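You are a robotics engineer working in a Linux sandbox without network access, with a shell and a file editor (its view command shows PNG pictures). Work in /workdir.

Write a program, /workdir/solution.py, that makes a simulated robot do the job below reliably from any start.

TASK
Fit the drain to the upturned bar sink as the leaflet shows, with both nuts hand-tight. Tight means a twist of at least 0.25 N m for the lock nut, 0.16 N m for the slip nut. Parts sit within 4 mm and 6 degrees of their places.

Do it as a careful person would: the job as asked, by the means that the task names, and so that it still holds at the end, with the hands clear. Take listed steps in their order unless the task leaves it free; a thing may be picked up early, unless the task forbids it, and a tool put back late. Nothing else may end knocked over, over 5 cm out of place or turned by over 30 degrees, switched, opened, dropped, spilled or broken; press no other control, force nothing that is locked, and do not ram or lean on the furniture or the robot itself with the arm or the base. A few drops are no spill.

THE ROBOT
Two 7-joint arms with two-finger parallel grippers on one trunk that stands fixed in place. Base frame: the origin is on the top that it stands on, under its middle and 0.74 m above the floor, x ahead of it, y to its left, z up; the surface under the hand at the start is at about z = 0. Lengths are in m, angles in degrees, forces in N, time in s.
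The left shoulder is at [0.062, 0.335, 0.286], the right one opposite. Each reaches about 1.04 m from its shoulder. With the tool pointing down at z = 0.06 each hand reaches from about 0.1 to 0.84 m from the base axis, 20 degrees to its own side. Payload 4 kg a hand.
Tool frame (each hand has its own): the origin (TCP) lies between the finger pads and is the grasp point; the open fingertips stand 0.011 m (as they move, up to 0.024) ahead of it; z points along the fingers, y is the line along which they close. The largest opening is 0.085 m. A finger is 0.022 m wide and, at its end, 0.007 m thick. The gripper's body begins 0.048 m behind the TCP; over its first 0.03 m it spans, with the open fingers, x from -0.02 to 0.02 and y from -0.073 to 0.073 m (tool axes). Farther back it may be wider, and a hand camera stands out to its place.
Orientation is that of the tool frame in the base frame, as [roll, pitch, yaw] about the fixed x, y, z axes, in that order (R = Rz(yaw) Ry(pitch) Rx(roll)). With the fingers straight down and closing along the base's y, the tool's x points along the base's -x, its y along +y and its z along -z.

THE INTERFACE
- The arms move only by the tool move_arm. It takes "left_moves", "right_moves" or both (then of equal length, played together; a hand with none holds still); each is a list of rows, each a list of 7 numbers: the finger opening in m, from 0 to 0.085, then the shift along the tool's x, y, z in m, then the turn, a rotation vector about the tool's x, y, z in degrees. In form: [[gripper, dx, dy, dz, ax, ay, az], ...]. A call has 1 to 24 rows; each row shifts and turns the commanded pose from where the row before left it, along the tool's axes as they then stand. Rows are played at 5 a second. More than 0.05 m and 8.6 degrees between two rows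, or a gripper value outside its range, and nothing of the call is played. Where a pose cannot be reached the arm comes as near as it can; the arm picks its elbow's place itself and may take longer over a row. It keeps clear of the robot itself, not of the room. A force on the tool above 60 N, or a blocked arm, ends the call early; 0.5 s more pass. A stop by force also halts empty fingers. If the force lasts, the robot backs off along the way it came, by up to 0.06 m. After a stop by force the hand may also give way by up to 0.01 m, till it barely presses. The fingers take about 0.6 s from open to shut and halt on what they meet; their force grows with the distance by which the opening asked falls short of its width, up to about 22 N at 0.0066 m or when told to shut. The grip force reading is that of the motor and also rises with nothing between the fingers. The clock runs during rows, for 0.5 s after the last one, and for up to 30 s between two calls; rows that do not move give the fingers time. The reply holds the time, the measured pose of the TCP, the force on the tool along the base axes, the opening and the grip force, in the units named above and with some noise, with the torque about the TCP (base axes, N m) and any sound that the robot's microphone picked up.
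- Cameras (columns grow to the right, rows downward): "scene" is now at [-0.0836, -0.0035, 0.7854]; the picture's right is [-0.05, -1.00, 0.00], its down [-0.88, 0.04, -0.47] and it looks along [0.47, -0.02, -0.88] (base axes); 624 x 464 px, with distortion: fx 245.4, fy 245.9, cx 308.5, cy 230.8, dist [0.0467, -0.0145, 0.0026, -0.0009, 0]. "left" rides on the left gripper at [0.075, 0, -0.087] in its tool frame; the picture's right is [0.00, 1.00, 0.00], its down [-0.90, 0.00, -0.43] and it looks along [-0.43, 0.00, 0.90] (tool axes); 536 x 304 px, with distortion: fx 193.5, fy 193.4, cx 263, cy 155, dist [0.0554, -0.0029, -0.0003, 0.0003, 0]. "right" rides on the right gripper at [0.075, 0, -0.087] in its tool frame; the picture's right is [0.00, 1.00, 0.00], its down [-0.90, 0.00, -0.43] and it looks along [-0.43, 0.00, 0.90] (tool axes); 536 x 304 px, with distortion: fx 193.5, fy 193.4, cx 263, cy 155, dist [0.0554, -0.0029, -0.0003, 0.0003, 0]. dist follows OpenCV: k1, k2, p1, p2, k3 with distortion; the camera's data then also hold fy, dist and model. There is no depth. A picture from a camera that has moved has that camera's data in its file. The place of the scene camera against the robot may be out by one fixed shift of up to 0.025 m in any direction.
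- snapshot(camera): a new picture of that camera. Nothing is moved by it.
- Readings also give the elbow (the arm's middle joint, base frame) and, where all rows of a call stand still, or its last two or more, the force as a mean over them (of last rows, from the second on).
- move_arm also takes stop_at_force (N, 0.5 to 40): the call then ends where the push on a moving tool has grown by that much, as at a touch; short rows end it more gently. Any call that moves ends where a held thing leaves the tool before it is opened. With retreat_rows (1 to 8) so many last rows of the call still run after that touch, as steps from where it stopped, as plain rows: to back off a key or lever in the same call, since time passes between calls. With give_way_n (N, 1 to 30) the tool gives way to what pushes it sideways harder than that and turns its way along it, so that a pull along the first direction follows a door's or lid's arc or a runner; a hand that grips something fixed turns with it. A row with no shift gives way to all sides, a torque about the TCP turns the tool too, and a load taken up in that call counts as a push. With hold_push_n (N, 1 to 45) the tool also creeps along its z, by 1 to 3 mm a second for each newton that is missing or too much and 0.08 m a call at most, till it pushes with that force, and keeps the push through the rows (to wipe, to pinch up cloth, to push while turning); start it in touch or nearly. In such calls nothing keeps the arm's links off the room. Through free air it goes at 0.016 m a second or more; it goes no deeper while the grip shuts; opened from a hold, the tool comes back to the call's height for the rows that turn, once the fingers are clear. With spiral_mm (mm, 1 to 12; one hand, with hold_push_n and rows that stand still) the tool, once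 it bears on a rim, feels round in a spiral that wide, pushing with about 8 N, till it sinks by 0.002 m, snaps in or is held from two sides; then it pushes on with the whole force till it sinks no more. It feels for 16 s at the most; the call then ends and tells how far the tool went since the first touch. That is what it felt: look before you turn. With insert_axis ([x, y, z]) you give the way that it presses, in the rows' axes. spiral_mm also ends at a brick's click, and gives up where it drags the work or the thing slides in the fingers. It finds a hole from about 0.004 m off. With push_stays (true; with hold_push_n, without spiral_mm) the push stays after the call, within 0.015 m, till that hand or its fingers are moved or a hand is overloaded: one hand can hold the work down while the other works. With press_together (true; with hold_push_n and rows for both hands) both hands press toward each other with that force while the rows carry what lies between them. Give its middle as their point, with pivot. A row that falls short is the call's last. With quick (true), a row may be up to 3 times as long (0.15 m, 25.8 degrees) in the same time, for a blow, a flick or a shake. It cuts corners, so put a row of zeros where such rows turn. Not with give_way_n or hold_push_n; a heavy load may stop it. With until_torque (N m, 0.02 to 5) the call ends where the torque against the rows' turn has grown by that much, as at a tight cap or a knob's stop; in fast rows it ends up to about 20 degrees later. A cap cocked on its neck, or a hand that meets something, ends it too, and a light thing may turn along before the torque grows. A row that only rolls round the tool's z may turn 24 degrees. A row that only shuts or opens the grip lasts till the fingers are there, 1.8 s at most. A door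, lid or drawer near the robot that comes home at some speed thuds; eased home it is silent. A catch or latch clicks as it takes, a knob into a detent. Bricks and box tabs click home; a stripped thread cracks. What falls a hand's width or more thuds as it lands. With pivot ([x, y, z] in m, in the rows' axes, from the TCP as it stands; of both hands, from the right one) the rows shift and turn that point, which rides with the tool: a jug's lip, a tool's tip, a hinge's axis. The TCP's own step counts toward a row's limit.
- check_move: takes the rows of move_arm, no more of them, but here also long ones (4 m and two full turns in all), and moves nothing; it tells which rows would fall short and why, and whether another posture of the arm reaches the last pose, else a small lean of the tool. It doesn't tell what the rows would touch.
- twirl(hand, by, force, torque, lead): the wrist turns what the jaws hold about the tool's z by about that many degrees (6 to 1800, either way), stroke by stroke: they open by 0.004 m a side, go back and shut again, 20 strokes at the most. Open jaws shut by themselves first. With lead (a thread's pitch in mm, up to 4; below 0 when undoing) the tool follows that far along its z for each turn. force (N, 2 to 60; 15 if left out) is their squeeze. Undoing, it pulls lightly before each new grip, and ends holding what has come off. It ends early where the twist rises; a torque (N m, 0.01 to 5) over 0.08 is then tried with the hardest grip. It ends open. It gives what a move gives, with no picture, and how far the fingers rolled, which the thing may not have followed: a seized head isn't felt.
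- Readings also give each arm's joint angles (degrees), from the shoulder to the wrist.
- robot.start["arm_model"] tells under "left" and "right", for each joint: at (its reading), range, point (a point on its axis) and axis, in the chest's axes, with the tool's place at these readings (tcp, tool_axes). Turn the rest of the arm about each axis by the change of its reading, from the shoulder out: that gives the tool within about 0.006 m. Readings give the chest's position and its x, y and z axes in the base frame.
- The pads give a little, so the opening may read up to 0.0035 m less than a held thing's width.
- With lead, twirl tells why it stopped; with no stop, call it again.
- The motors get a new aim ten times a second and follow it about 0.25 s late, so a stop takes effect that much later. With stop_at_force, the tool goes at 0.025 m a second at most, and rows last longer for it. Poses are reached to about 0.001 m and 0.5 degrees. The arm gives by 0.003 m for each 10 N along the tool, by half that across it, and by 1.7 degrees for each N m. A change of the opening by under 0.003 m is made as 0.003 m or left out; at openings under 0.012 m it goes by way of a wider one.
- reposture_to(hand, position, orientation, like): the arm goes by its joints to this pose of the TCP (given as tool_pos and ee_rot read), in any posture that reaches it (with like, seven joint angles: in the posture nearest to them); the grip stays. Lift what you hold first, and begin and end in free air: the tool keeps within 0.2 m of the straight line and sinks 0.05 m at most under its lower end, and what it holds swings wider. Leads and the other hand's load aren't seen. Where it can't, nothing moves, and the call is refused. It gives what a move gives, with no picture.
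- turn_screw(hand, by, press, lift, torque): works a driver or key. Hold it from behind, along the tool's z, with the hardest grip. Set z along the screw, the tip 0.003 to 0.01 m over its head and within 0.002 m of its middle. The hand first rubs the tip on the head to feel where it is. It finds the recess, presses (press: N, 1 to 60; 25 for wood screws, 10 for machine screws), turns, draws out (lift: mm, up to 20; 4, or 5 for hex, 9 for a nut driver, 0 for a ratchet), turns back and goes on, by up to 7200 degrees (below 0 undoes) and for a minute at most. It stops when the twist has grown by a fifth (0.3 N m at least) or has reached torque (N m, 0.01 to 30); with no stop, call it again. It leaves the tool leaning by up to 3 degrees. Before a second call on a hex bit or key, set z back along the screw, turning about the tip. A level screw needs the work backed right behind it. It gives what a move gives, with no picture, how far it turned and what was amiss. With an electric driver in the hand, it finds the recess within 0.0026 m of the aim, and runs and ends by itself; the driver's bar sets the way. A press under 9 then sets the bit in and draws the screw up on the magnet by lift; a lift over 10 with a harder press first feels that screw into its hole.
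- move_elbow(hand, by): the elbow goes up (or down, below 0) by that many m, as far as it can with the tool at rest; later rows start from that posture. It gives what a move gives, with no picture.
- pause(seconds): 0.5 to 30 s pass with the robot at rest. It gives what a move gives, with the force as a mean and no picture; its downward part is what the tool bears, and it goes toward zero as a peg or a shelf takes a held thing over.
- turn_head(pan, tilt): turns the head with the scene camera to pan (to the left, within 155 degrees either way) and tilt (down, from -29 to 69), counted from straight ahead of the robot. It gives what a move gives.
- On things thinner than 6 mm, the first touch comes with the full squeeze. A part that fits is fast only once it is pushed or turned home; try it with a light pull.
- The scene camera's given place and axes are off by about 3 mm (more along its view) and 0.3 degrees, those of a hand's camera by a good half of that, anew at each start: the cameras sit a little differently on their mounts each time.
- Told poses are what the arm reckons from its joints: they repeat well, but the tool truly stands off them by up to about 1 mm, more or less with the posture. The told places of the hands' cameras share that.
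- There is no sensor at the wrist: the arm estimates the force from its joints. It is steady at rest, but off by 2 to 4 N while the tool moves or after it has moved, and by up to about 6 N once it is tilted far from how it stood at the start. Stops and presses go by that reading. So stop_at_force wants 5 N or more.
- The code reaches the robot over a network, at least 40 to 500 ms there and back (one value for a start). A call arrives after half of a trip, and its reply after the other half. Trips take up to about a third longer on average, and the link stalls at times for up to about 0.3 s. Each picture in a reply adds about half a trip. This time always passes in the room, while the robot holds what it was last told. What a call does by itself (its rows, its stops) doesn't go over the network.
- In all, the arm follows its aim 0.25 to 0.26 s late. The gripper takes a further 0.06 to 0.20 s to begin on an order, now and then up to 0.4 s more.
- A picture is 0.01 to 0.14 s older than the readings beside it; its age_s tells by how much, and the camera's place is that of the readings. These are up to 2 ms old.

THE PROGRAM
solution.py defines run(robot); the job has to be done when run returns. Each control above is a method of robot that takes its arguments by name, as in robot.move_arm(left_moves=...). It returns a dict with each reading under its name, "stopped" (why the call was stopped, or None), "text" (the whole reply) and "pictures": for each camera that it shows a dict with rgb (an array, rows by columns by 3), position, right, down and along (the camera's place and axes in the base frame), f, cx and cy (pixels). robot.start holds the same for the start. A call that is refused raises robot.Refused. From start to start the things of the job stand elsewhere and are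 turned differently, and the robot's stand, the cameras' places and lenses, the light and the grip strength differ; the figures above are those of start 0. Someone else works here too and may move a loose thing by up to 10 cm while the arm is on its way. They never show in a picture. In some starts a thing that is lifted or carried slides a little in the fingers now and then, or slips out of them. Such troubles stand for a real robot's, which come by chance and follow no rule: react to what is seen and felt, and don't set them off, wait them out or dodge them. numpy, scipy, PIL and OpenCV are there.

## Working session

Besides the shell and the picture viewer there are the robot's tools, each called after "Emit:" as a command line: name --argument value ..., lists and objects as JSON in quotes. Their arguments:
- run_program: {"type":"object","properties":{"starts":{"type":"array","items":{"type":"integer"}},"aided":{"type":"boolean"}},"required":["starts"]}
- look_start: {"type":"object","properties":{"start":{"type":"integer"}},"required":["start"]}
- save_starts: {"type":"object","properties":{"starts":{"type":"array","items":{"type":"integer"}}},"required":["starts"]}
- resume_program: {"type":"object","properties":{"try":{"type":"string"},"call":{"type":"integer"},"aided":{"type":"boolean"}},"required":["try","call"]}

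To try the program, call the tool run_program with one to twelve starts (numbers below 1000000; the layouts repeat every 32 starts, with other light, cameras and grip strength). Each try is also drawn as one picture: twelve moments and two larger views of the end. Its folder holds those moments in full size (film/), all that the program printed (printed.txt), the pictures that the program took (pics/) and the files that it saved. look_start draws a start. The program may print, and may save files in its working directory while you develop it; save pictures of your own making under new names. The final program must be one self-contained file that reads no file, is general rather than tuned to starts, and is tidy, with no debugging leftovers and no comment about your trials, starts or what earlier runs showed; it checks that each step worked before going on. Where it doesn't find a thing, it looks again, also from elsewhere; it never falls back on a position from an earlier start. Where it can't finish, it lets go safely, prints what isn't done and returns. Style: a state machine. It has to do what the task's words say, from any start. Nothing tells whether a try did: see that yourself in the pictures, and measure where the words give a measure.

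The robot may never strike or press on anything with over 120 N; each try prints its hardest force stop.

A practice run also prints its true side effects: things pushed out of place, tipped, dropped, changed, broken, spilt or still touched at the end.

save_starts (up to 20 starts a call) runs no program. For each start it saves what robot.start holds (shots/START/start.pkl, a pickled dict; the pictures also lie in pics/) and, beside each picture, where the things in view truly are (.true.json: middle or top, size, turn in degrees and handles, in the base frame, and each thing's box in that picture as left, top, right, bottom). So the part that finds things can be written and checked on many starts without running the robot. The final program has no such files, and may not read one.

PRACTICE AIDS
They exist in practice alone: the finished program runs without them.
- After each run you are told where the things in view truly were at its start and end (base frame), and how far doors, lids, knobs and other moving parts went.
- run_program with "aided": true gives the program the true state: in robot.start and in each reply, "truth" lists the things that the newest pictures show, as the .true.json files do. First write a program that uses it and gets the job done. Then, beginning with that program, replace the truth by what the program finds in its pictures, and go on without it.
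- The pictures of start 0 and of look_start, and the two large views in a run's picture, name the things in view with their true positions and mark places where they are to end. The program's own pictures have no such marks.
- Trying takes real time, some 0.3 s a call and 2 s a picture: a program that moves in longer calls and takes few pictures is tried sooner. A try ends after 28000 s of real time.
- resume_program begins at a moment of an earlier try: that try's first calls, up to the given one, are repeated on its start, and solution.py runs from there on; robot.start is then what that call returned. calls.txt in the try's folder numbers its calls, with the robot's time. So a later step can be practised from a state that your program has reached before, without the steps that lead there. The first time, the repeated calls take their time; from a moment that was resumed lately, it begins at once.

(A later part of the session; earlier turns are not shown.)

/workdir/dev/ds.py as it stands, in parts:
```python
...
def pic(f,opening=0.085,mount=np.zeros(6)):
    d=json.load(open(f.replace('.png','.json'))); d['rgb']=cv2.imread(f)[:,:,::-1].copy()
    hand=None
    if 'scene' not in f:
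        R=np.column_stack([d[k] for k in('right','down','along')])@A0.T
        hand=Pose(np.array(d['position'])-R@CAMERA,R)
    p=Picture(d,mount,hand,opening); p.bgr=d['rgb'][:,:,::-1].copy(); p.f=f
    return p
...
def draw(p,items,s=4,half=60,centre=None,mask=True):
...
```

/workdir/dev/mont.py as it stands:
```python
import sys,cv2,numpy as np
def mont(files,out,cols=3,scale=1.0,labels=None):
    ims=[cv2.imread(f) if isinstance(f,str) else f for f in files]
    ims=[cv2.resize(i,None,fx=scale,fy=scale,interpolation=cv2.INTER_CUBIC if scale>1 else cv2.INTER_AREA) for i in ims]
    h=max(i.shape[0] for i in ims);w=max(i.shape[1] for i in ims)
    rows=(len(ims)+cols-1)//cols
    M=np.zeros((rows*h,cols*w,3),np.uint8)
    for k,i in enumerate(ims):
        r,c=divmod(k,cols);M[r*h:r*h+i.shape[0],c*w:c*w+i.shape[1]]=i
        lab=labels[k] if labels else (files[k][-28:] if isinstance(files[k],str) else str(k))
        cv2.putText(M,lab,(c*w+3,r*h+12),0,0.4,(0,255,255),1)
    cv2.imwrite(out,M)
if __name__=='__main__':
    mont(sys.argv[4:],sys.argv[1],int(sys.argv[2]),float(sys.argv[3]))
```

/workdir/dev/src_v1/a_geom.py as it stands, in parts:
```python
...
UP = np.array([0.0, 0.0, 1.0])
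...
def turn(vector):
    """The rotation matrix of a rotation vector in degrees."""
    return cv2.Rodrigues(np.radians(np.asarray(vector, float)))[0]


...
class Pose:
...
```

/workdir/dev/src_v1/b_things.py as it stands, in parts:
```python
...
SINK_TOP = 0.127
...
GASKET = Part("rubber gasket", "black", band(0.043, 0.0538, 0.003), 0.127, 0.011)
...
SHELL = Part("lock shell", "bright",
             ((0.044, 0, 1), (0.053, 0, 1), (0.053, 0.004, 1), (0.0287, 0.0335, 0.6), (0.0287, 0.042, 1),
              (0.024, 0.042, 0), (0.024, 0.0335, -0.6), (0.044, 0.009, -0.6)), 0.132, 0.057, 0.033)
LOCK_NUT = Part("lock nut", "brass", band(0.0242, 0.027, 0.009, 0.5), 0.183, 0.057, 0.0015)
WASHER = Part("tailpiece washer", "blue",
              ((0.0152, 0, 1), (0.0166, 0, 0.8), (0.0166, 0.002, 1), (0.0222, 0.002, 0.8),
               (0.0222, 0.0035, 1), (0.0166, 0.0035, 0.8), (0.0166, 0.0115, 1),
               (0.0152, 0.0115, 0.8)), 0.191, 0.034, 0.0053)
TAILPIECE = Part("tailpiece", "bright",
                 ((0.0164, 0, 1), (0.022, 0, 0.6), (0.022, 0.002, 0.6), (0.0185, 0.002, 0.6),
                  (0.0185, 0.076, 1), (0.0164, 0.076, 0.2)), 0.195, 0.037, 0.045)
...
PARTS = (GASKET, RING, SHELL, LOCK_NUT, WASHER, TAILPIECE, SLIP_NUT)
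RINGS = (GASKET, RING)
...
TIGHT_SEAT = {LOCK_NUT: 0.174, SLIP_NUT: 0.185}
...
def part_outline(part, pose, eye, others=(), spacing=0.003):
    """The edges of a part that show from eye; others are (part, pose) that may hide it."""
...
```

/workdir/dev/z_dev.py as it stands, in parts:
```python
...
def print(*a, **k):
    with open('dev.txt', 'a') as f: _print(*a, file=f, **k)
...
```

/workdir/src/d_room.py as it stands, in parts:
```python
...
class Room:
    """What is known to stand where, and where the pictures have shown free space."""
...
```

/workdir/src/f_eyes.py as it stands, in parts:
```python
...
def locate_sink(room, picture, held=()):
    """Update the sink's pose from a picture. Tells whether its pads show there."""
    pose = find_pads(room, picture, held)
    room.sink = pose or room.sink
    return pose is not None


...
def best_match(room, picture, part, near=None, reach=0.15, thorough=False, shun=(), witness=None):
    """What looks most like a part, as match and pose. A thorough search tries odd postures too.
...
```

View /tmp/m116.png

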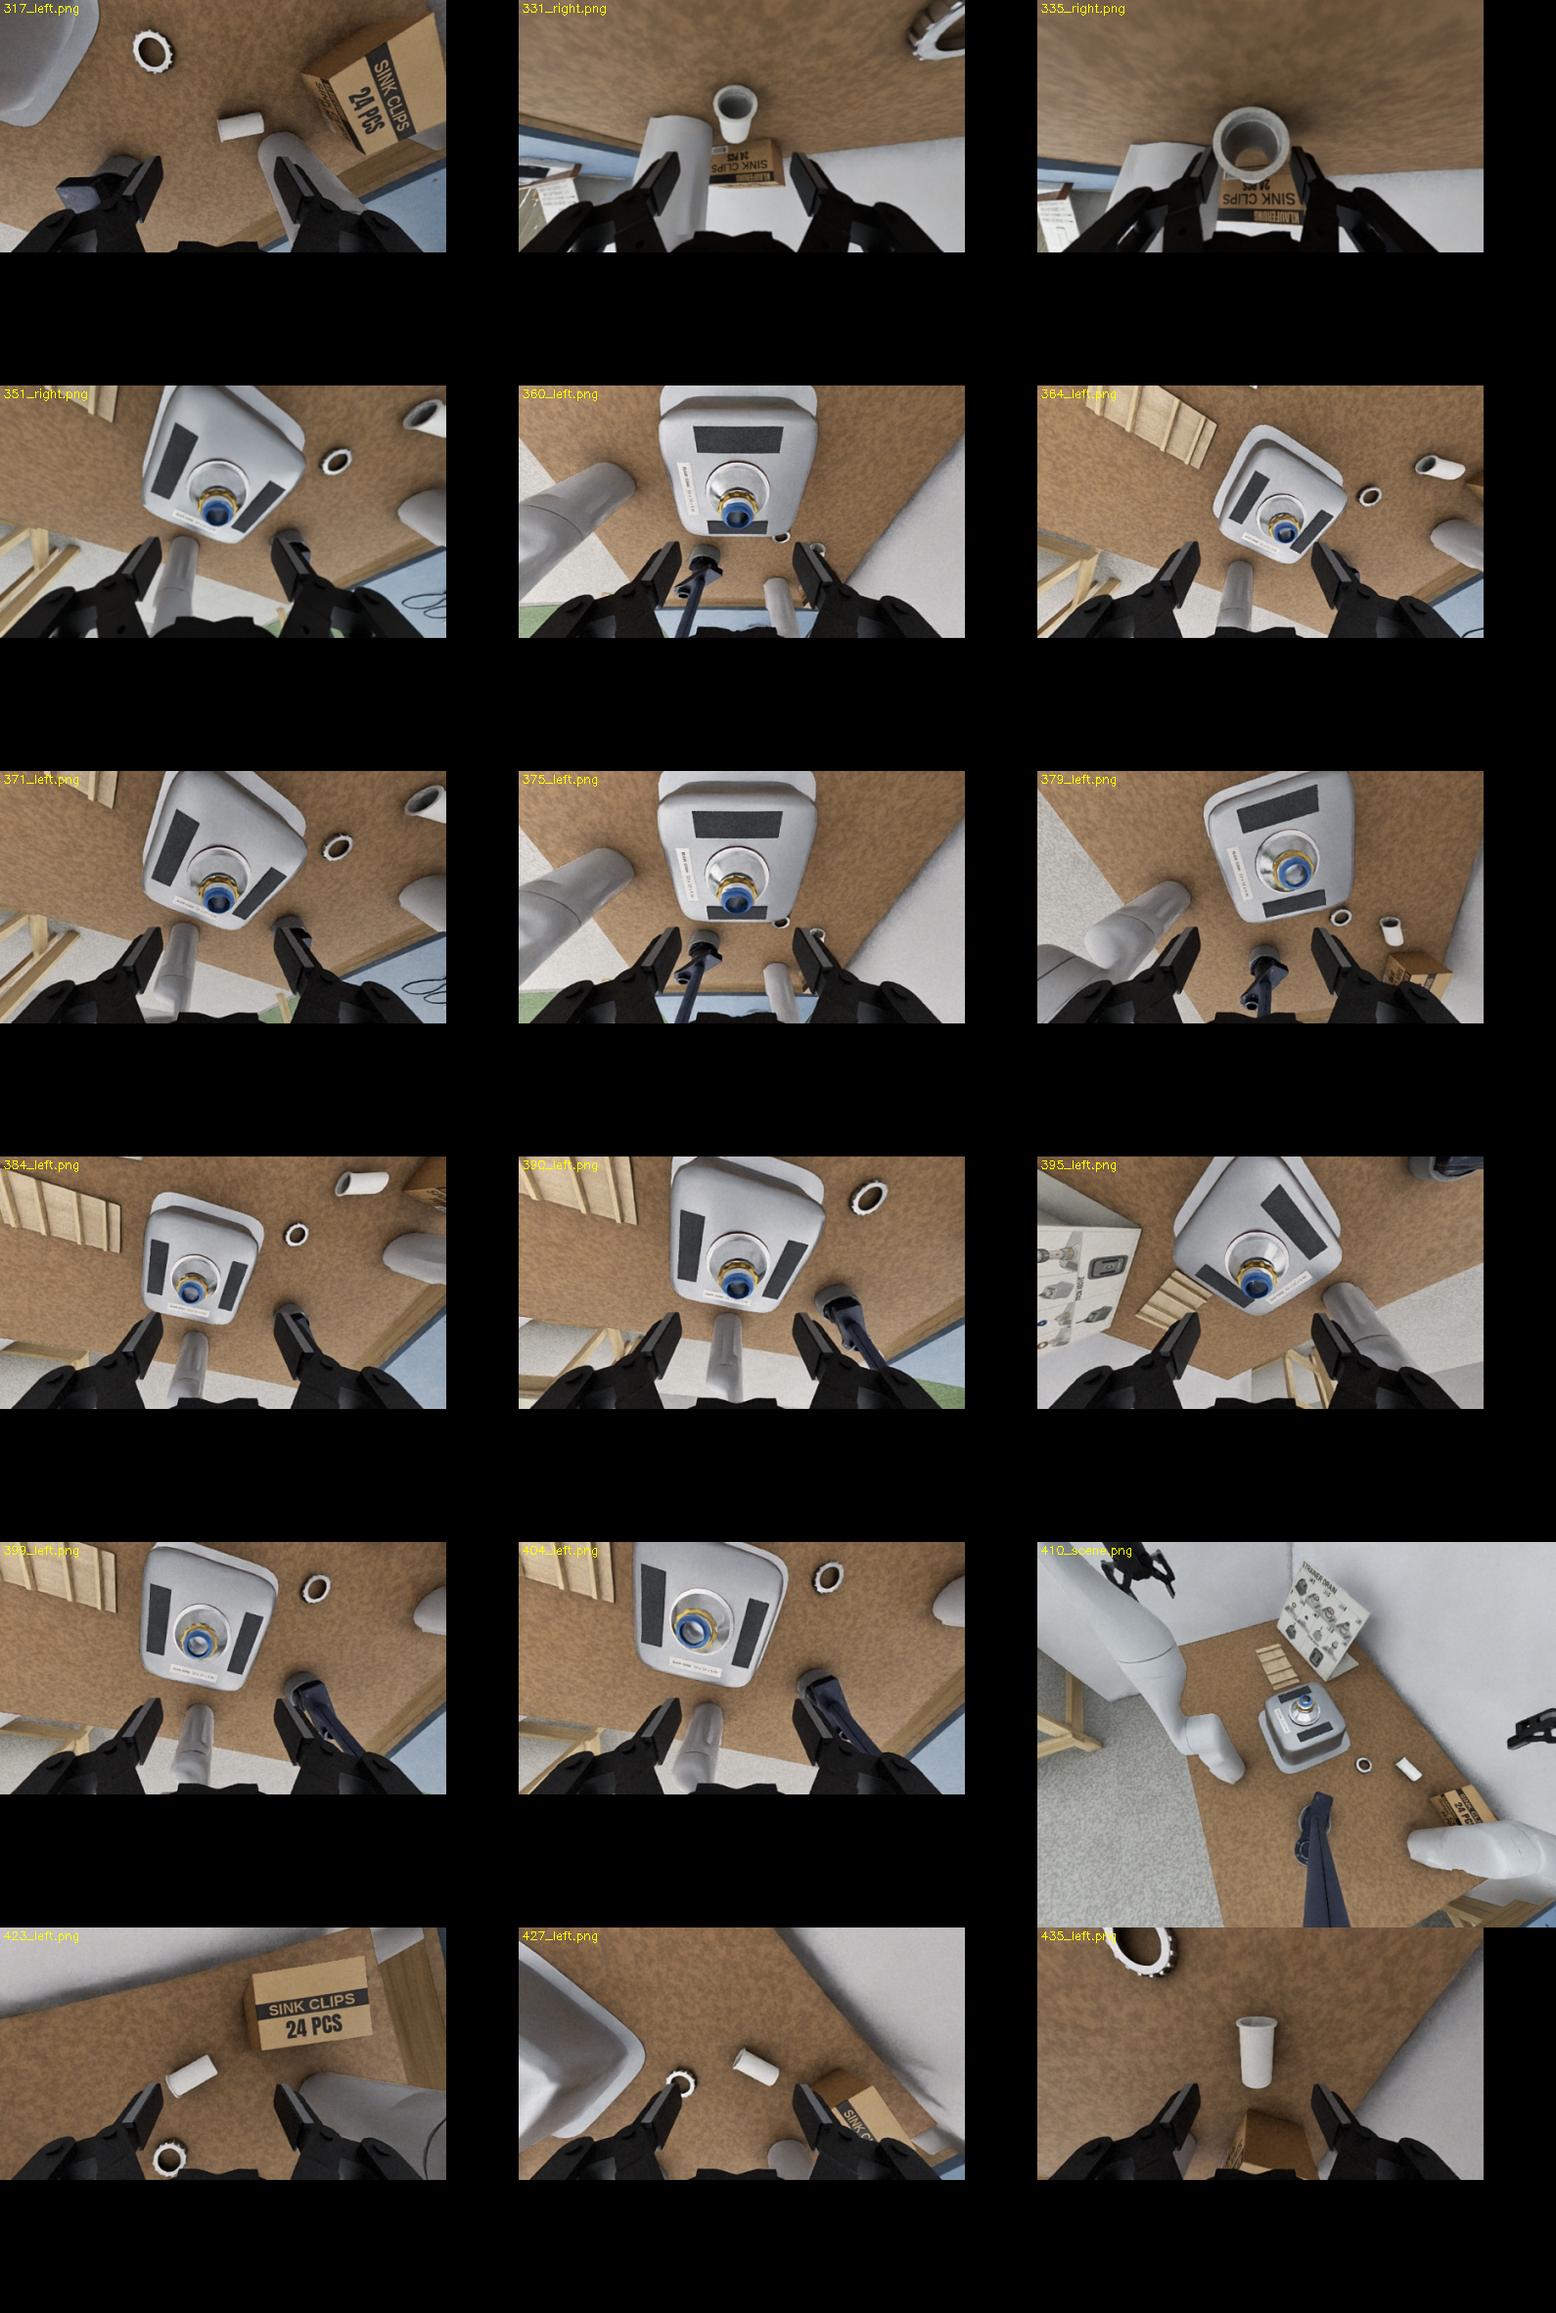

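```bash
cd /workdir/dev; cat > g116.py <<'E'
from ds import *
P='/workdir/runs/105_start116/pics/'
room=Room([np.array([.06,.33,.286]),np.array([.06,-.33,.286])],0); room.bounds=np.array([[1,0,-2.]])
room.sink=Pose(np.array([.305,.149,SINK_TOP]),turn(-135*UP))
room.fitted={p:p.seat for p in (GASKET,RINGS[1],SHELL,LOCK_NUT,WASHER)}; room.fitted[LOCK_NUT]=TIGHT_SEAT[LOCK_NUT]
room.lifted=set(PARTS)
ims=[]
for a,b in (('360','364'),('375','379'),('395','399')):
    pa,pb=pic(P+a+'_left.png'),pic(P+b+'_left.png')
    locate_sink(room,pa)
    m,pose=best_match(room,pa,TAILPIECE,room.sink.p,0.15,True)
    print(a,round(m,2),pose and (np.round(pose.p,3),np.round(pose.axis,2)))
    if pose: ims.append(draw(pa,[(part_outline(TAILPIECE,pose,pa.camera.p),pose)],3,80))
    if pose:
        m,pose=best_match(room,pb,TAILPIECE,pose.p,0.2,True,(),pa)
        print(b,round(m,2),pose and (np.round(pose.p,3),np.round(pose.axis,2)))
        if pose: ims.append(draw(pb,[(part_outline(TAILPIECE,pose,pb.camera.p),pose)],3,80))
mont(ims,'/tmp/g.png',3)
E
python3 g116.py; cat ../src/d_room.py
```

```text
360 0.59 (array([0.292, 0.201, 0.229]), array([ 0.8 , -0.51,  0.31]))
364 0.2 (array([0.341, 0.31 , 0.079]), array([ 0.,  0., -1.]))
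375 0.63 (array([0.348, 0.192, 0.183]), array([-0.53, -0.51,  0.68]))
379 0.0 None
395 0.69 (array([0.242, 0.152, 0.168]), array([ 0.42,  0.86, -0.3 ]))
399 0.0 None
# ---------------------------------------------------------------------------- the room

def rod(start, end, radius):
    """A cylinder, as foot, axis, length and radius, that covers both ends."""
    axis = unit(end - start)
    return start - radius * axis, axis, length(end - start) + 2 * radius, radius


def cylinders(part, pose):
    """Cylinders that together cover a part."""
    found = []
    for (r0, z0, _), (r1, z1, _) in zip(part.profile, part.profile[1:]):
        pieces = 0 if z1 <= z0 else 1 if r0 == r1 else 3
        for k in range(pieces):
            radius = max(r0 + (r1 - r0) * k / pieces, part.width / 2)
            found.append((pose.outward((z0 + (z1 - z0) * k / pieces) * UP), pose.axis,
                          (z1 - z0) / pieces, radius))
    return found


def cylinder_gap(points, foot, axis, extent, radius):
    offset = points - foot
    along = offset @ axis
    aside = np.sqrt(np.maximum(np.sum(offset * offset, axis=-1) - along ** 2, 0))
    return np.hypot(np.maximum(aside - radius, 0), np.maximum(np.maximum(-along, along - extent), 0))


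def excess(value, scale):
    return (np.maximum(value, 0) / scale) ** 2


def patches(cells):
    """For each cell that is set, the number of cells in its patch."""
    labels = ndimage.label(cells, np.ones((3, 3)))[0]
    return np.bincount(labels.ravel())[labels] * cells


class Room:
    """What is known to stand where, and where the pictures have shown free space."""
    CELL = 0.0125
    CORNER = np.array([-0.5, -1.0])
    LEVELS = np.array([0.0, 0.04, 0.09, 0.14, 0.20, 0.30])
    LOW_LEVELS = 2      # on these, shadows and the seal rest leave many cells unknown
    SINKAGE = 0.004     # fingertips may come this much nearer to what a part lies on

    def __init__(self, shoulders, pan):
        self.shoulders, self.pan = shoulders, pan
        self.sink = None
        self.fitted = {}        # part on the outlet: height of its foot
        self.loose = {}         # other part: its pose
        self.last_seen = {}     # part: where to begin looking for it
        self.lifted = set()     # parts that may have fallen onto the sink
        self.cells = np.pad(np.dstack(np.mgrid[:128, :160]) * self.CELL + self.CORNER,
                            ((0, 0), (0, 0), (0, 1)))
        self.free = np.zeros((len(self.LEVELS) - 1, 128, 160), bool)
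        self.bounds = self.leeway = None

    def on_outlet(self, z):
        return Pose(np.array([*self.sink.p[:2], z]), np.eye(3))

    def stack(self, without=None):
        return [(part, self.on_outlet(z)) for part, z in {OUTLET: SINK_TOP, **self.fitted}.items()
                if part is not without]

    def stack_top(self):
        return max(pose.p[2] + part.height for part, pose in self.stack())

    def on_drain(self, part, pose):
        """Whether a loose part is round the outlet or on it."""
        return length((pose.outward(part.height / 2 * UP) - self.sink.p)[:2]) < 0.02 + part.radius

    def beside_sink(self, points):
        """How far points lie outside the bowl's wall; negative within it."""
        half = np.interp(points[..., 2], (0, SINK_TOP), SINK_HALF)[..., None]
        over = np.abs(self.sink.inward(points)[..., :2]) - half + 0.04
        return length(np.maximum(over, 0)) - 0.04

    def ground(self, point):
        """The level of the sink, its rim or the table below a point."""
        beside = self.beside_sink(point)
        return SINK_TOP if beside < 0 < point[2] - 0.1 else RIM_TOP if beside < RIM_WIDTH else 0.0

    def depth_within(self, points, without=None):
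        """How deep points would be within the sink or the drain; the drain's mouth is open."""
        z, stack = points[:, 2], self.stack(without)
        girth = np.max([part.radius_at(z - pose.p[2]) for part, pose in stack], axis=0)
        in_drain = np.minimum(girth - length((points - self.sink.p)[:, :2]),
                              max(pose.p[2] + part.height for part, pose in stack) - 0.008 - z)
        return np.maximum(in_drain, np.minimum(-self.beside_sink(points), SINK_TOP - z))

    def behind_sink(self, points, eye):
        rays = eye - points
        return np.any([(self.beside_sink(points + rays * ((z - points[:, 2:]) / rays[:, 2:])) < 0)
                       & (points[:, 2] < z - 0.01) for z in (0.04, 0.08, SINK_TOP)], axis=0)

    def screens(self, part):
        """The things that may hide a part, or be mistaken for it."""
        return self.stack(without=part) + [(other, pose) for other, pose in self.loose.items()
                                           if other is not part and other in (SHELL, TAILPIECE)]

    def trunk(self):
        ahead = heading(self.pan)
        return [(np.zeros(3), UP, 0.09, 0.052),
                rod(0.045 * ahead + 0.1 * UP, -0.085 * ahead + 0.1 * UP, 0.028),
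                rod(0.1 * UP, -0.17 * ahead + 0.78 * UP, 0.024)]

    def gaps(self, points, without=None, extra=()):
        """The distances of points from the sink and from each other solid thing."""
        solids = [self.trunk(), [c for item in self.stack(without) for c in cylinders(*item)]]
        solids += [[(shoulder * [1, 1, 0], UP, 0.34, 0.048)] for shoulder in self.shoulders]
        solids += [cylinders(part, pose) for part, pose in self.loose.items() if part is not without]
        solids += [list(extra)] if extra else []
        above = points[..., 2] - SINK_TOP + self.SINKAGE
        return np.array([np.hypot(np.maximum(self.beside_sink(points), 0), np.maximum(above, 0))]
                        + [np.min([cylinder_gap(points, *c) for c in solid], axis=0)
                           for solid in solids])

    def note(self, picture):
        """Whatever lies between a camera and bare table is free, and so is the air above it."""
        for level, z in enumerate(self.LEVELS[:-1]):
            uv = picture.pixels(self.cells + z * UP)
            self.free[level:] |= picture.at(picture.bare(strict=z < 0.08), uv)
        areas = patches(ndimage.binary_opening(self.free[0], np.ones((3, 3))))
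        table = self.cells[areas > 0.2 * areas.max()]
        around = [shoulder + circle(0.15, 0) for shoulder in self.shoulders]
        self.bounds = ConvexHull(np.vstack([table] + around)[:, :2]).equations
        known = self.beside_sink(self.cells) < 0.035
        for place, radius in ([(s, 0.07) for s in self.shoulders] + [(np.zeros(3), 0.12)]
                              + [(pose.p, part.radius + 0.025) for part, pose in self.loose.items()]):
            known |= length((self.cells - place)[..., :2]) < radius
        known |= self.inside(self.cells) < 0
        unknown = ~(self.free | known)
        for level in range(self.LOW_LEVELS, len(unknown)):      # a tall thing hides more than a speck
            unknown[level] = patches(unknown[level]) > 8
        self.leeway = np.array([ndimage.distance_transform_edt(~cells) * self.CELL for cells in unknown])

    def inside(self, points):
        """How far points lie within the table's edge, beyond which there may be a wall."""
        return -np.max(points[..., :2] @ self.bounds[:, :2].T + self.bounds[:, 2], axis=-1)

    def clearings(self, near, shoulder):
        """Spots of bare table with room all round and in easy reach of a shoulder, nearest first."""
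        roomy = ndimage.distance_transform_edt(self.free[0]) * self.CELL > 0.075
        spots = self.cells[::3, ::3][roomy[::3, ::3]]
        spots = spots[(self.gaps(spots).min(axis=0) > 0.09) & (self.inside(spots) > 0.12)
                      & (np.abs(length((spots - shoulder)[:, :2]) - 0.43) < 0.2)]
        return spots[np.argsort(length(spots - near))]

    def unknown(self, points, radii):
        """On each level, how near each set of balls comes to what is not known to be free."""
        cell = np.clip(np.round((points[..., :2] - self.CORNER) / self.CELL).astype(int), 0,
                       np.array(self.free.shape[1:]) - 1)
        level = np.searchsorted(self.LEVELS[1:], points[..., 2] - radii)
        gaps = np.array([np.where(level == k, leeway[cell[..., 0], cell[..., 1]] - radii, 1.0).min(axis=-1)
                         for k, leeway in enumerate(self.leeway)])
        return np.vstack([gaps[:self.LOW_LEVELS].clip(min=0), gaps[self.LOW_LEVELS:]])
```

View /tmp/g.png

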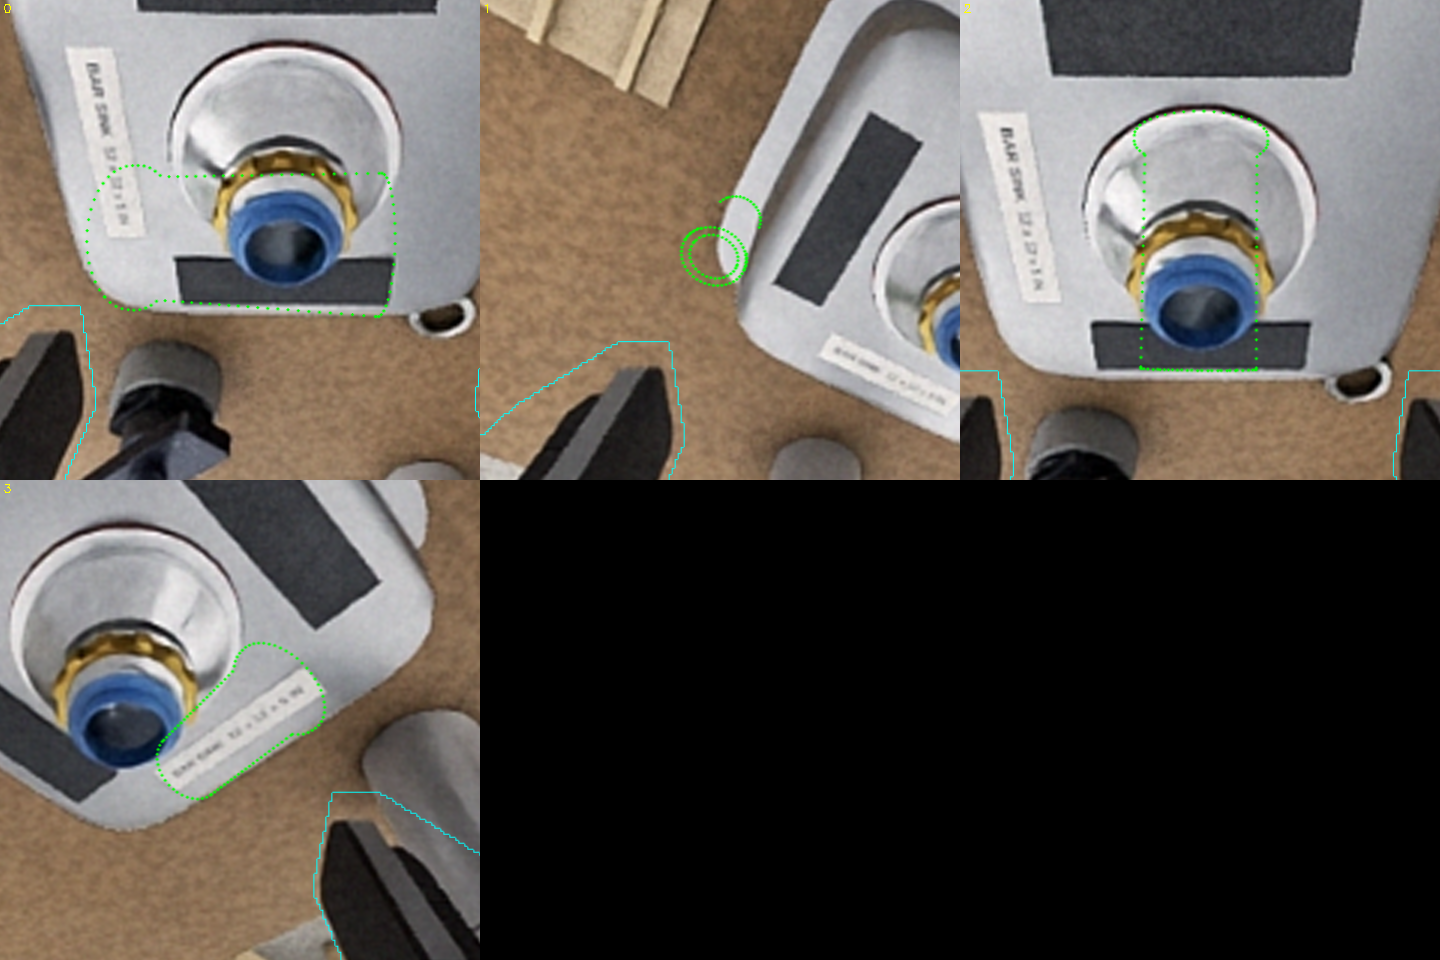

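```bash
cd /workdir; grep -n -E "^==|fit_seated|Setback|The |feel_toward|best_match" runs/102_start14/dev.txt | sed -n 20,75p | cut -c1-190; cat src/b_things.py | sed -n 1,120p
```

```text
46:    96 right feel_toward False left [-0.5, 0.2, -0.0] F [1.4, -0.7, -0.7]
49:== carry [friction ring] call 100 t=177
52:Setback: the friction ring slipped out of the jaws.
53:== recover [friction ring] call 107 t=190
54:== check [friction ring] call 109 t=192
57:    113 fit_seated friction ring None true [0.353, -0.011, 0.166] [0.122, 0.21] tilt 46 yaw -76.0
60:    117 fit_seated friction ring None true [0.353, -0.011, 0.166] [0.122, 0.21] tilt 46 yaw -76.0
61:    117 best_match friction ring e3 0.94 at [354.5, -11.8, 165.2] tilt 46 err [1.2, -0.2, -0.1] (true tilt 46)
63:    121 best_match friction ring W e3 0.96 at [353.1, -13.6, 161.2] tilt 44 err [-0.2, -2.0, -4.1] (true tilt 46)
64:The friction ring is not in its place.
65:== fetch [friction ring] call 121 t=212
66:== press_ring [friction ring] call 121 t=212
68:    125 right feel_toward False left [-0.1, -0.6, -0.6] F [1.1, -0.9, -0.6]
70:    126 right feel_toward True left [9.5, -24.1, -66.8] F [1.6, -0.5, 1.6]
71:== check [friction ring] call 127 t=228
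74:    131 fit_seated friction ring None true [0.351, -0.011, 0.166] [0.12, 0.212] tilt 46 yaw -78.0
77:    135 fit_seated friction ring None true [0.351, -0.011, 0.166] [0.12, 0.212] tilt 46 yaw -78.0
78:    135 best_match friction ring e3 0.95 at [352.7, -12.3, 164.8] tilt 46 err [1.4, -0.6, -0.5] (true tilt 46)
80:    139 best_match friction ring W e3 0.96 at [351.7, -13.8, 161.2] tilt 44 err [0.4, -2.2, -4.1] (true tilt 46)
81:The friction ring is not in its place.
82:== fetch [friction ring] call 139 t=248
83:== press_ring [friction ring] call 139 t=248
85:    143 right feel_toward False left [0.9, -0.2, 0.6] F [0.5, 0.2, 0.2]
87:    144 right feel_toward True left [12.9, -24.1, -67.0] F [1.2, -0.3, 4.0]
88:== check [friction ring] call 145 t=264
91:    149 fit_seated friction ring [0.0, 0.0, 0.0] tilt 0 true [0.351, -0.013, 0.167] [0.121, 0.213] tilt 45 yaw -80.0
92:== find [lock shell] call 149 t=268
94:    154 best_match lock shell e3 0.93 at [213.8, -270.7, 0.0] tilt 0 err [0.8, 1.3, 0.0] (true tilt 0)
95:== fetch [lock shell] call 154 t=275
96:== pick [lock shell] call 154 t=275
100:    172 left feel_toward False left [-0.2, 0.3, -0.0] F [-1.1, 0.2, 2.7]
103:== carry [lock shell] call 177 t=325
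105:== lower [lock shell] call 181 t=332
109:    184 left feel_toward True left [-0.4, 0.7, -59.7] F [0.4, -1.0, 3.7] foot 0.1877
113:    189 left feel_toward True left [-0.6, 1.3, -59.2] F [0.3, -0.8, 2.5] foot 0.1872
117:    194 left feel_toward True left [-0.3, 0.3, -59.4] F [0.5, 0.8, 3.1] foot 0.1874
121:    199 left feel_toward True left [-0.5, -0.0, -59.7] F [0.9, -1.2, 3.1] foot 0.1877
125:    204 left feel_toward True left [-0.7, -0.3, -59.2] F [-0.1, -0.8, 3.1] foot 0.1872
129:    208 left feel_toward True left [-0.5, 0.7, -59.0] F [0.6, -0.6, 2.1] foot 0.1870
133:    212 left feel_toward True left [0.7, -0.2, -58.8] F [0.4, -1.5, 1.9] foot 0.1868
137:    216 left feel_toward True left [-0.8, 0.2, -58.4] F [-0.4, 1.5, 1.0] foot 0.1864
141:    221 left feel_toward True left [-0.8, 0.1, -59.2] F [-0.1, -0.3, 2.1] foot 0.1872
145:    226 left feel_toward True left [-1.0, 0.5, -58.0] F [0.9, -1.2, 0.0] foot 0.1860
149:    231 left feel_toward True left [-0.1, 0.6, -56.8] F [1.0, -0.7, 0.9] foot 0.1848
150:The lock shell does not go on as it is held.
151:== set_aside [lock shell] call 232 t=412
154:    241 left feel_toward False left [-0.4, -0.3, -0.3] F [1.7, -2.7, 2.6] foot 0.0013
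155:== find [lock shell] call 243 t=433
157:    247 best_match lock shell e3 0.92 at [63.2, -136.6, 0.0] tilt 0 err [1.2, 0.4, 0.0] (true tilt 0)
158:== fetch [lock shell] call 247 t=436
159:== pick [lock shell] call 247 t=436
162:    254 left feel_toward False left [-0.6, 0.6, -0.4] F [-0.3, -0.2, 3.9]
165:== carry [lock shell] call 260 t=460
167:== lower [lock shell] call 264 t=467
170:    268 left feel_toward False left [0.4, 0.4, -3.7] F [-0.3, 0.4, 9.7] foot 0.1317
171:== check [lock shell] call 270 t=481
# ---------------------------------------------------------------------------- the things

SINK_TOP = 0.127
SINK_HALF = (0.124, 0.116)                  # half width of the bowl at the table and on top
RIM_TOP, RIM_WIDTH = 0.003, 0.026           # the flat rim on which the bowl stands
PAD_SPAN, PAD_HALF = (0.0647, 0.0985), 0.0596  # a pad's distances from the outlet; half length
REST_TOP = 0.018
OUTLET_TOP = 0.193
PITCH = 0.0022

# Weights of red, green and blue that make a material stand out, and the level it passes.
TINTS = {"black": ((-0.33, -0.33, -0.33), -0.75), "dark": ((-0.33, -0.33, -0.33), -9.0),
         "red": ((1.0, -1.5, 0.0), 0.05), "brass": ((0.0, 1.0, -1.2), -0.15),
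         "blue": ((-1.2, 0.0, 1.0), 0.05), "bright": ((0.0, 0.0, 1.0), 0.0),
         "light": ((0.25, 0.4, 0.35), 0.0), "grey": ((-0.6, 0.0, 1.0), 0.0)}


@dataclass(eq=False)
class Part:
    """A turned part. Its origin is the middle of its foot, the right way up.

    A face with a tone below 0 is in the dark unless the part is upside down."""
    name: str
    tint: str
    profile: tuple      # corners (radius, height, tone of the face to the next corner)
    seat: float         # height of its foot where it is put on
    width: float = 0.0  # what the jaws close on
    grip: float = 0.0   # height of the fingertips over its foot

    def __post_init__(self):
        self.profile = np.array(self.profile, float)
        corners = self.profile[:, :2]
        self.radius, self.height = corners.max(axis=0)
        self.cloud = np.vstack([circle(r, z, 12)       # points all over its surface
                                for a, b in zip(corners, np.roll(corners, -1, axis=0))
                                for r, z in np.linspace(a, b, int(length(b - a) / 0.012) + 2)[1:]])

    def radius_at(self, z):
        """The outer radius at these heights; zero above and below the part."""
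        outside = self.profile[1:self.profile[:, 1].argmax() + 1]
        return np.interp(z, outside[:, 1], outside[:, 0], left=0, right=0)


def band(inner, outer, height, wall=1.0):
    return (inner, 0, 1), (outer, 0, wall), (outer, height, 1), (inner, height, wall)


OUTLET = Part("outlet", "bright", ((0, 0, 1), (0.0425, 0, 1), (0.0425, 0.010, 1),
                                   (0.023, 0.037, 1), (0.023, 0.066, 1), (0, 0.066, 1)), SINK_TOP)
GASKET = Part("rubber gasket", "black", band(0.043, 0.0538, 0.003), 0.127, 0.011)
RING = Part("friction ring", "red", band(0.043, 0.054, 0.002), 0.130, 0.011)
SHELL = Part("lock shell", "bright",
             ((0.044, 0, 1), (0.053, 0, 1), (0.053, 0.004, 1), (0.0287, 0.0335, 0.6), (0.0287, 0.042, 1),
              (0.024, 0.042, 0), (0.024, 0.0335, -0.6), (0.044, 0.009, -0.6)), 0.132, 0.057, 0.033)
LOCK_NUT = Part("lock nut", "brass", band(0.0242, 0.027, 0.009, 0.5), 0.183, 0.057, 0.0015)
WASHER = Part("tailpiece washer", "blue",
              ((0.0152, 0, 1), (0.0166, 0, 0.8), (0.0166, 0.002, 1), (0.0222, 0.002, 0.8),
               (0.0222, 0.0035, 1), (0.0166, 0.0035, 0.8), (0.0166, 0.0115, 1),
               (0.0152, 0.0115, 0.8)), 0.191, 0.034, 0.0053)
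TAILPIECE = Part("tailpiece", "bright",
                 ((0.0164, 0, 1), (0.022, 0, 0.6), (0.022, 0.002, 0.6), (0.0185, 0.002, 0.6),
                  (0.0185, 0.076, 1), (0.0164, 0.076, 0.2)), 0.195, 0.037, 0.045)
SLIP_NUT = Part("slip nut", "bright",
                ((0.0232, 0, 1), (0.0263, 0, 0), (0.0263, 0.015, 1), (0.02, 0.015, 0),
                 (0.02, 0.012, 0.5), (0.0232, 0.012, 0)), 0.192, 0.057, 0.003)
PARTS = (GASKET, RING, SHELL, LOCK_NUT, WASHER, TAILPIECE, SLIP_NUT)
RINGS = (GASKET, RING)
PERCHED = (TAILPIECE, SLIP_NUT)     # these go onto a part that only lies loose in its place
WALL, WALL_WIDTH = 0.0485, 0.011    # mean radius and width of a ring's wall, and of the shell's lip
ROLLING = {TAILPIECE: 90, SHELL: 126}       # tilt of the parts that can lie on their sides
NUTS = (LOCK_NUT, SLIP_NUT)
TIGHT_SEAT = {LOCK_NUT: 0.174, SLIP_NUT: 0.185}


def upright(pose):
    return pose.axis[2] > 0.7


def on_side(pose):
    return abs(pose.axis[2]) < 0.7


def on_sink(pose):
    return pose.p[2] > SINK_TOP - 0.02


def pinched(part, pose):
    """Whether a part is too wide for the jaws as it lies, and so is taken by its wall."""
    return part in RINGS or (part is SHELL and pose.axis[2] < 0)


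def span(part, pose):
    """What the jaws close on when they take a part as it lies."""
    if pinched(part, pose):
        return WALL_WIDTH
    return part.width if upright(pose) or part is not WASHER else 2 * part.radius


def cast(part, origin, rays):
    """How far along each ray the part is met (in its own frame), and that face's tone."""
    r0, z0, tone = part.profile.T[:, :, None]
    r1, z1, _ = np.roll(part.profile, -1, axis=0).T[:, :, None]
    flat = z0 == z1
    with np.errstate(all="ignore"):
        t = (z0 - origin[2]) / rays[:, 2]
        r = np.hypot(origin[0] + t * rays[:, 0], origin[1] + t * rays[:, 1])
        depth = np.where(flat & ((r - r0) * (r - r1) <= 0) & (t > 0), t, np.inf)
        slope = (r1 - r0) / (z1 - z0)
        level = r0 + slope * (origin[2] - z0)
        a = rays[:, 0] ** 2 + rays[:, 1] ** 2 - (slope * rays[:, 2]) ** 2
        b = rays[:, :2] @ origin[:2] - slope * rays[:, 2] * level
        root = np.sqrt(b * b - a * (origin[:2] @ origin[:2] - level ** 2))
        for t in ((-b - root) / a, (-b + root) / a):
            z = origin[2] + t * rays[:, 2]
            met = ~flat & ((z - z0) * (z - z1) <= 0) & (t > 0) & (t < depth)
            depth = np.where(met, t, depth)
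    nearest = depth.min(axis=0)
    return nearest, np.where(np.isfinite(nearest), tone[depth.argmin(axis=0), 0], 0.0)
```

```bash
cd /workdir/dev; cat seat6.py; cat drops.py x27.py; cat ed.py; sed -n 120,216p ../src/b_things.py
```

```text
from seat5 import *
def one(run):
    out=[]
    try: L=load(run+'/..'[:0]) if False else load(run)
    except Exception: return out
    for r in L:
        if r['state']!='check' or r['hand'] is None or not r['truth'] or r['sink'] is None: continue
        part=checked(run,r)
        nut={SHELL:LOCK_NUT,LOCK_NUT:LOCK_NUT,TAILPIECE:SLIP_NUT,SLIP_NUT:SLIP_NUT}.get(part)
        if nut is None: continue
        below=PARTS[PARTS.index(nut)-1]; tb=r['truth'].get(below.name)
        if not tb or abs(tb['centre'][2]-below.seat-below.height/2)>0.003 or tb['tilt']>5: continue
        t=r['truth'].get(nut.name)
        room=rroom(r); room.fitted.pop(nut,None); room.fitted[below]=below.seat; p=rpic(r)
        if angle_between(p.camera.R[:,2],-UP)<30 or not locate_sink(room,p): continue
        near=bool(t) and length(np.array(t['centre'])[:2]-room.sink.p[:2])<0.03 and 0.22>t['centre'][2]>0.15
        tilt=near and min(t['tilt'],180-t['tilt'])
        t0=time.time(); pose=fit_seated(room,p,nut)
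        out.append((nut.name,'absent' if not near else 'square' if tilt<5 else 'cocked','absent' if pose is None else 'square' if seated(room,nut,pose) else 'cocked'))
    return out
if __name__=='__main__':
    with Pool(os.cpu_count()) as P: R=sum(P.map(one,[r for r in RUNS if int(r[:3])>=23],1),[])
    for k,v in sorted(Counter(R).items()): print(k,v)
import random
RNG = random.Random()
_c2 = Link.call
def dropcall(self, control, **a):
    job = DEV['job']; arm = job.arm if job else None
    key = arm and arm.name + '_moves'
    if control == 'move_arm' and arm.load and DEV['state'] == 'carry' and DROPS.get(arm.load.name, 0) > 0 and key in a and 'stop_at_force' not in a:
        rows = a[key]
        if RNG.random() < len(rows) / 16 or length((arm.pose.p - job.room.sink.p)[:2]) < 0.07:
            k = RNG.randrange(len(rows)); DROPS[arm.load.name] -= 1
            rows = [list(r) for r in rows[:k + 2]]
            for r in rows[k:]: r[0] = min(arm.opening + 0.008, WIDEST)
            _c2(self, control, **{key: rows})
            print('   ## DROP', arm.load.name, 'from', np.round(arm.pose.p, 3)); arm.aim = arm.pose
            return _c2(self, control, **{key: [[0.0] * 7]})
    return _c2(self, control, **a)
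Link.call = dropcall
def skip_to(job, part):
    for p in PARTS[:PARTS.index(part)]:
        job.room.fitted[p] = TIGHT_SEAT.get(p, p.seat); job.tight.add(p); job.room.loose.pop(p, None); job.room.lifted.add(p)
DROPS = {}
def dev_main(job):
    RNG.seed(int(abs(job.link.readings['right_tool_pos'][0]) * 1e4) + 7)
    for part in RNG.sample(PARTS[:6], 2) + [SLIP_NUT]: DROPS[part.name] = 1
    job.run()
def sub(f,old,new,count=1):
    f='/workdir/src/'+f; s=open(f).read(); assert old in s,(f,old); open(f,'w').write(s.replace(old,new,count))
def between(f,a,b,new):
    f='/workdir/src/'+f; s=open(f).read(); i=s.index(a); j=s.index(b,i) if b else len(s); open(f,'w').write(s[:i]+new+s[j:])

@dataclass
class Outline:
    """Points on visible edges, in the thing's own frame."""
    points: np.ndarray
    tangents: np.ndarray
    falls: np.ndarray   # the way across the edge in which the tint gets weaker
    free: np.ndarray    # true where the edge borders on whatever lies behind the thing
    tint: str           # that sets the thing off from what lies behind it

    def only(self, keep):
        return Outline(self.points[keep], self.tangents[keep], self.falls[keep], self.free[keep], self.tint)


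def part_outline(part, pose, eye, others=(), spacing=0.003):
    """The edges of a part that show from eye; others are (part, pose) that may hide it."""
    origin = pose.inward(eye)
    points, tangents = [], []
    for (r0, z0, _), (r1, z1, _) in zip(part.profile, np.roll(part.profile, -1, axis=0)):
        angles = np.arange(0, 2 * np.pi, spacing / r0)
        spokes = np.column_stack([np.cos(angles), np.sin(angles), 0 * angles])
        points.append(r0 * spokes + z0 * UP)
        tangents.append(np.cross(UP, spokes))
        if abs(z1 - z0) < spacing:
            continue
        cosine = (r0 + (r1 - r0) / (z1 - z0) * (origin[2] - z0)) / (length(origin[:2]) + 1e-9)
        for side in (-1, 1) if abs(cosine) < 1 else ():
            spoke = heading(bearing(origin) + side * np.degrees(np.arccos(cosine)))
            start, run = r0 * spoke + z0 * UP, (r1 - r0) * spoke + (z1 - z0) * UP
            shares = np.arange(spacing / 2, length(run), spacing)[:, None] / length(run)
            points.append(start + shares * run)
            tangents.append(np.tile(unit(run), (len(shares), 1)))
    points, tangents = np.vstack(points), np.vstack(tangents)
    rays = points - origin
    across = unit(np.cross(rays, tangents))
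    sides = np.vstack([rays - 1e-4 * across, rays + 1e-4 * across])
    depth, tone = cast(part, origin, sides)
    tone = np.abs(tone) if pose.axis[2] < 0 else np.maximum(tone, 0)
    tint = part.tint
    if on_side(pose):       # its faces are lit differently, and steel mirrors the table
        tone, tint = np.ceil(tone), "grey" if tint == "bright" and not on_sink(pose) else tint
    for other, at in others:
        hidden = cast(other, at.inward(eye), sides @ pose.R.T @ at.R)[0] < 0.995 * depth
        depth[hidden], tone[hidden] = np.inf, 0.0
    (depth_a, depth_b), (tone_a, tone_b) = depth.reshape(2, -1), tone.reshape(2, -1)
    keep = np.abs(np.minimum(depth_a, depth_b) - 1) * length(rays) < 0.004
    keep &= np.abs(tone_a - tone_b) > 0.3
    falls = across * np.sign(tone_a - tone_b)[:, None]
    return Outline(points, tangents, falls, np.isinf(np.maximum(depth_a, depth_b)), tint).only(keep)


def pad_outline(sink, eye, others=(), spacing=0.004):
    """The edges of the sink's two pads; the sink's x runs from the outlet to a pad."""
    rows = []
    for side in (-1, 1):
        for x, fall in zip(PAD_SPAN, (-1, 1)):
            rows += [(side * x, y, 0.0008, 0, 1, 0, side * fall, 0, 0)
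                     for y in np.arange(0.004 - PAD_HALF, PAD_HALF - 0.003, 1.5 * spacing)]
        for end in (-1, 1):
            rows += [(side * x, end * PAD_HALF, 0.0008, 1, 0, 0, 0, end, 0)
                     for x in np.arange(PAD_SPAN[0] + 0.003, PAD_SPAN[1] - 0.002, spacing / 2)]
    points, tangents, falls = np.hsplit(np.array(rows, float), 3)
    keep = np.ones(len(points), bool)
    for other, at in others:
        keep &= cast(other, at.inward(eye), (sink.outward(points) - eye) @ at.R)[0] > 1
    return Outline(points, tangents, falls, np.ones(len(points), bool), "dark").only(keep)


# ---------------------------------------------------------------------------- the gripper

WIDEST = 0.085
PAD_WIDTH = 0.022
PALM = -0.048
CAMERA = np.array([0.075, 0.0, -0.087])
CAMERA_VIEW = unit(np.array([-0.43, 0.0, 0.90]))


def fingertip(opening):
    """How far the fingertips stand ahead of the TCP."""
    return np.interp(opening, [0, 0.02, 0.034, 0.044, 0.058, 0.07, 0.085],
                     [0.024, 0.0243, 0.0232, 0.0222, 0.0195, 0.0165, 0.011])


def gripper_blocks(opening):
    """Corners of the convex blocks of the fingers, knuckles and palm, in the tool frame."""
    tip, inner = fingertip(opening), opening / 2
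    knuckle = 0.056 + 0.2 * opening
    slices = (((0.011, inner, inner + 0.007, tip), (0.012, inner, inner + 0.015, tip - 0.02),
               (0.013, inner, inner + 0.018, tip - 0.04)),
              ((0.02, inner, inner + 0.024, tip - 0.04), (0.02, 0.01, knuckle, tip - 0.066),
               (0.02, 0.01, knuckle, -0.078)),
              ((0.02, 0, 0.04, PALM), (0.036, 0, 0.04, -0.08)))
    return [np.array([(sx * x, side * y, z) for x, y0, y1, z in block
                      for sx in (-1, 1) for y in (y0, y1)])
            for block in slices for side in (-1, 1)]
```

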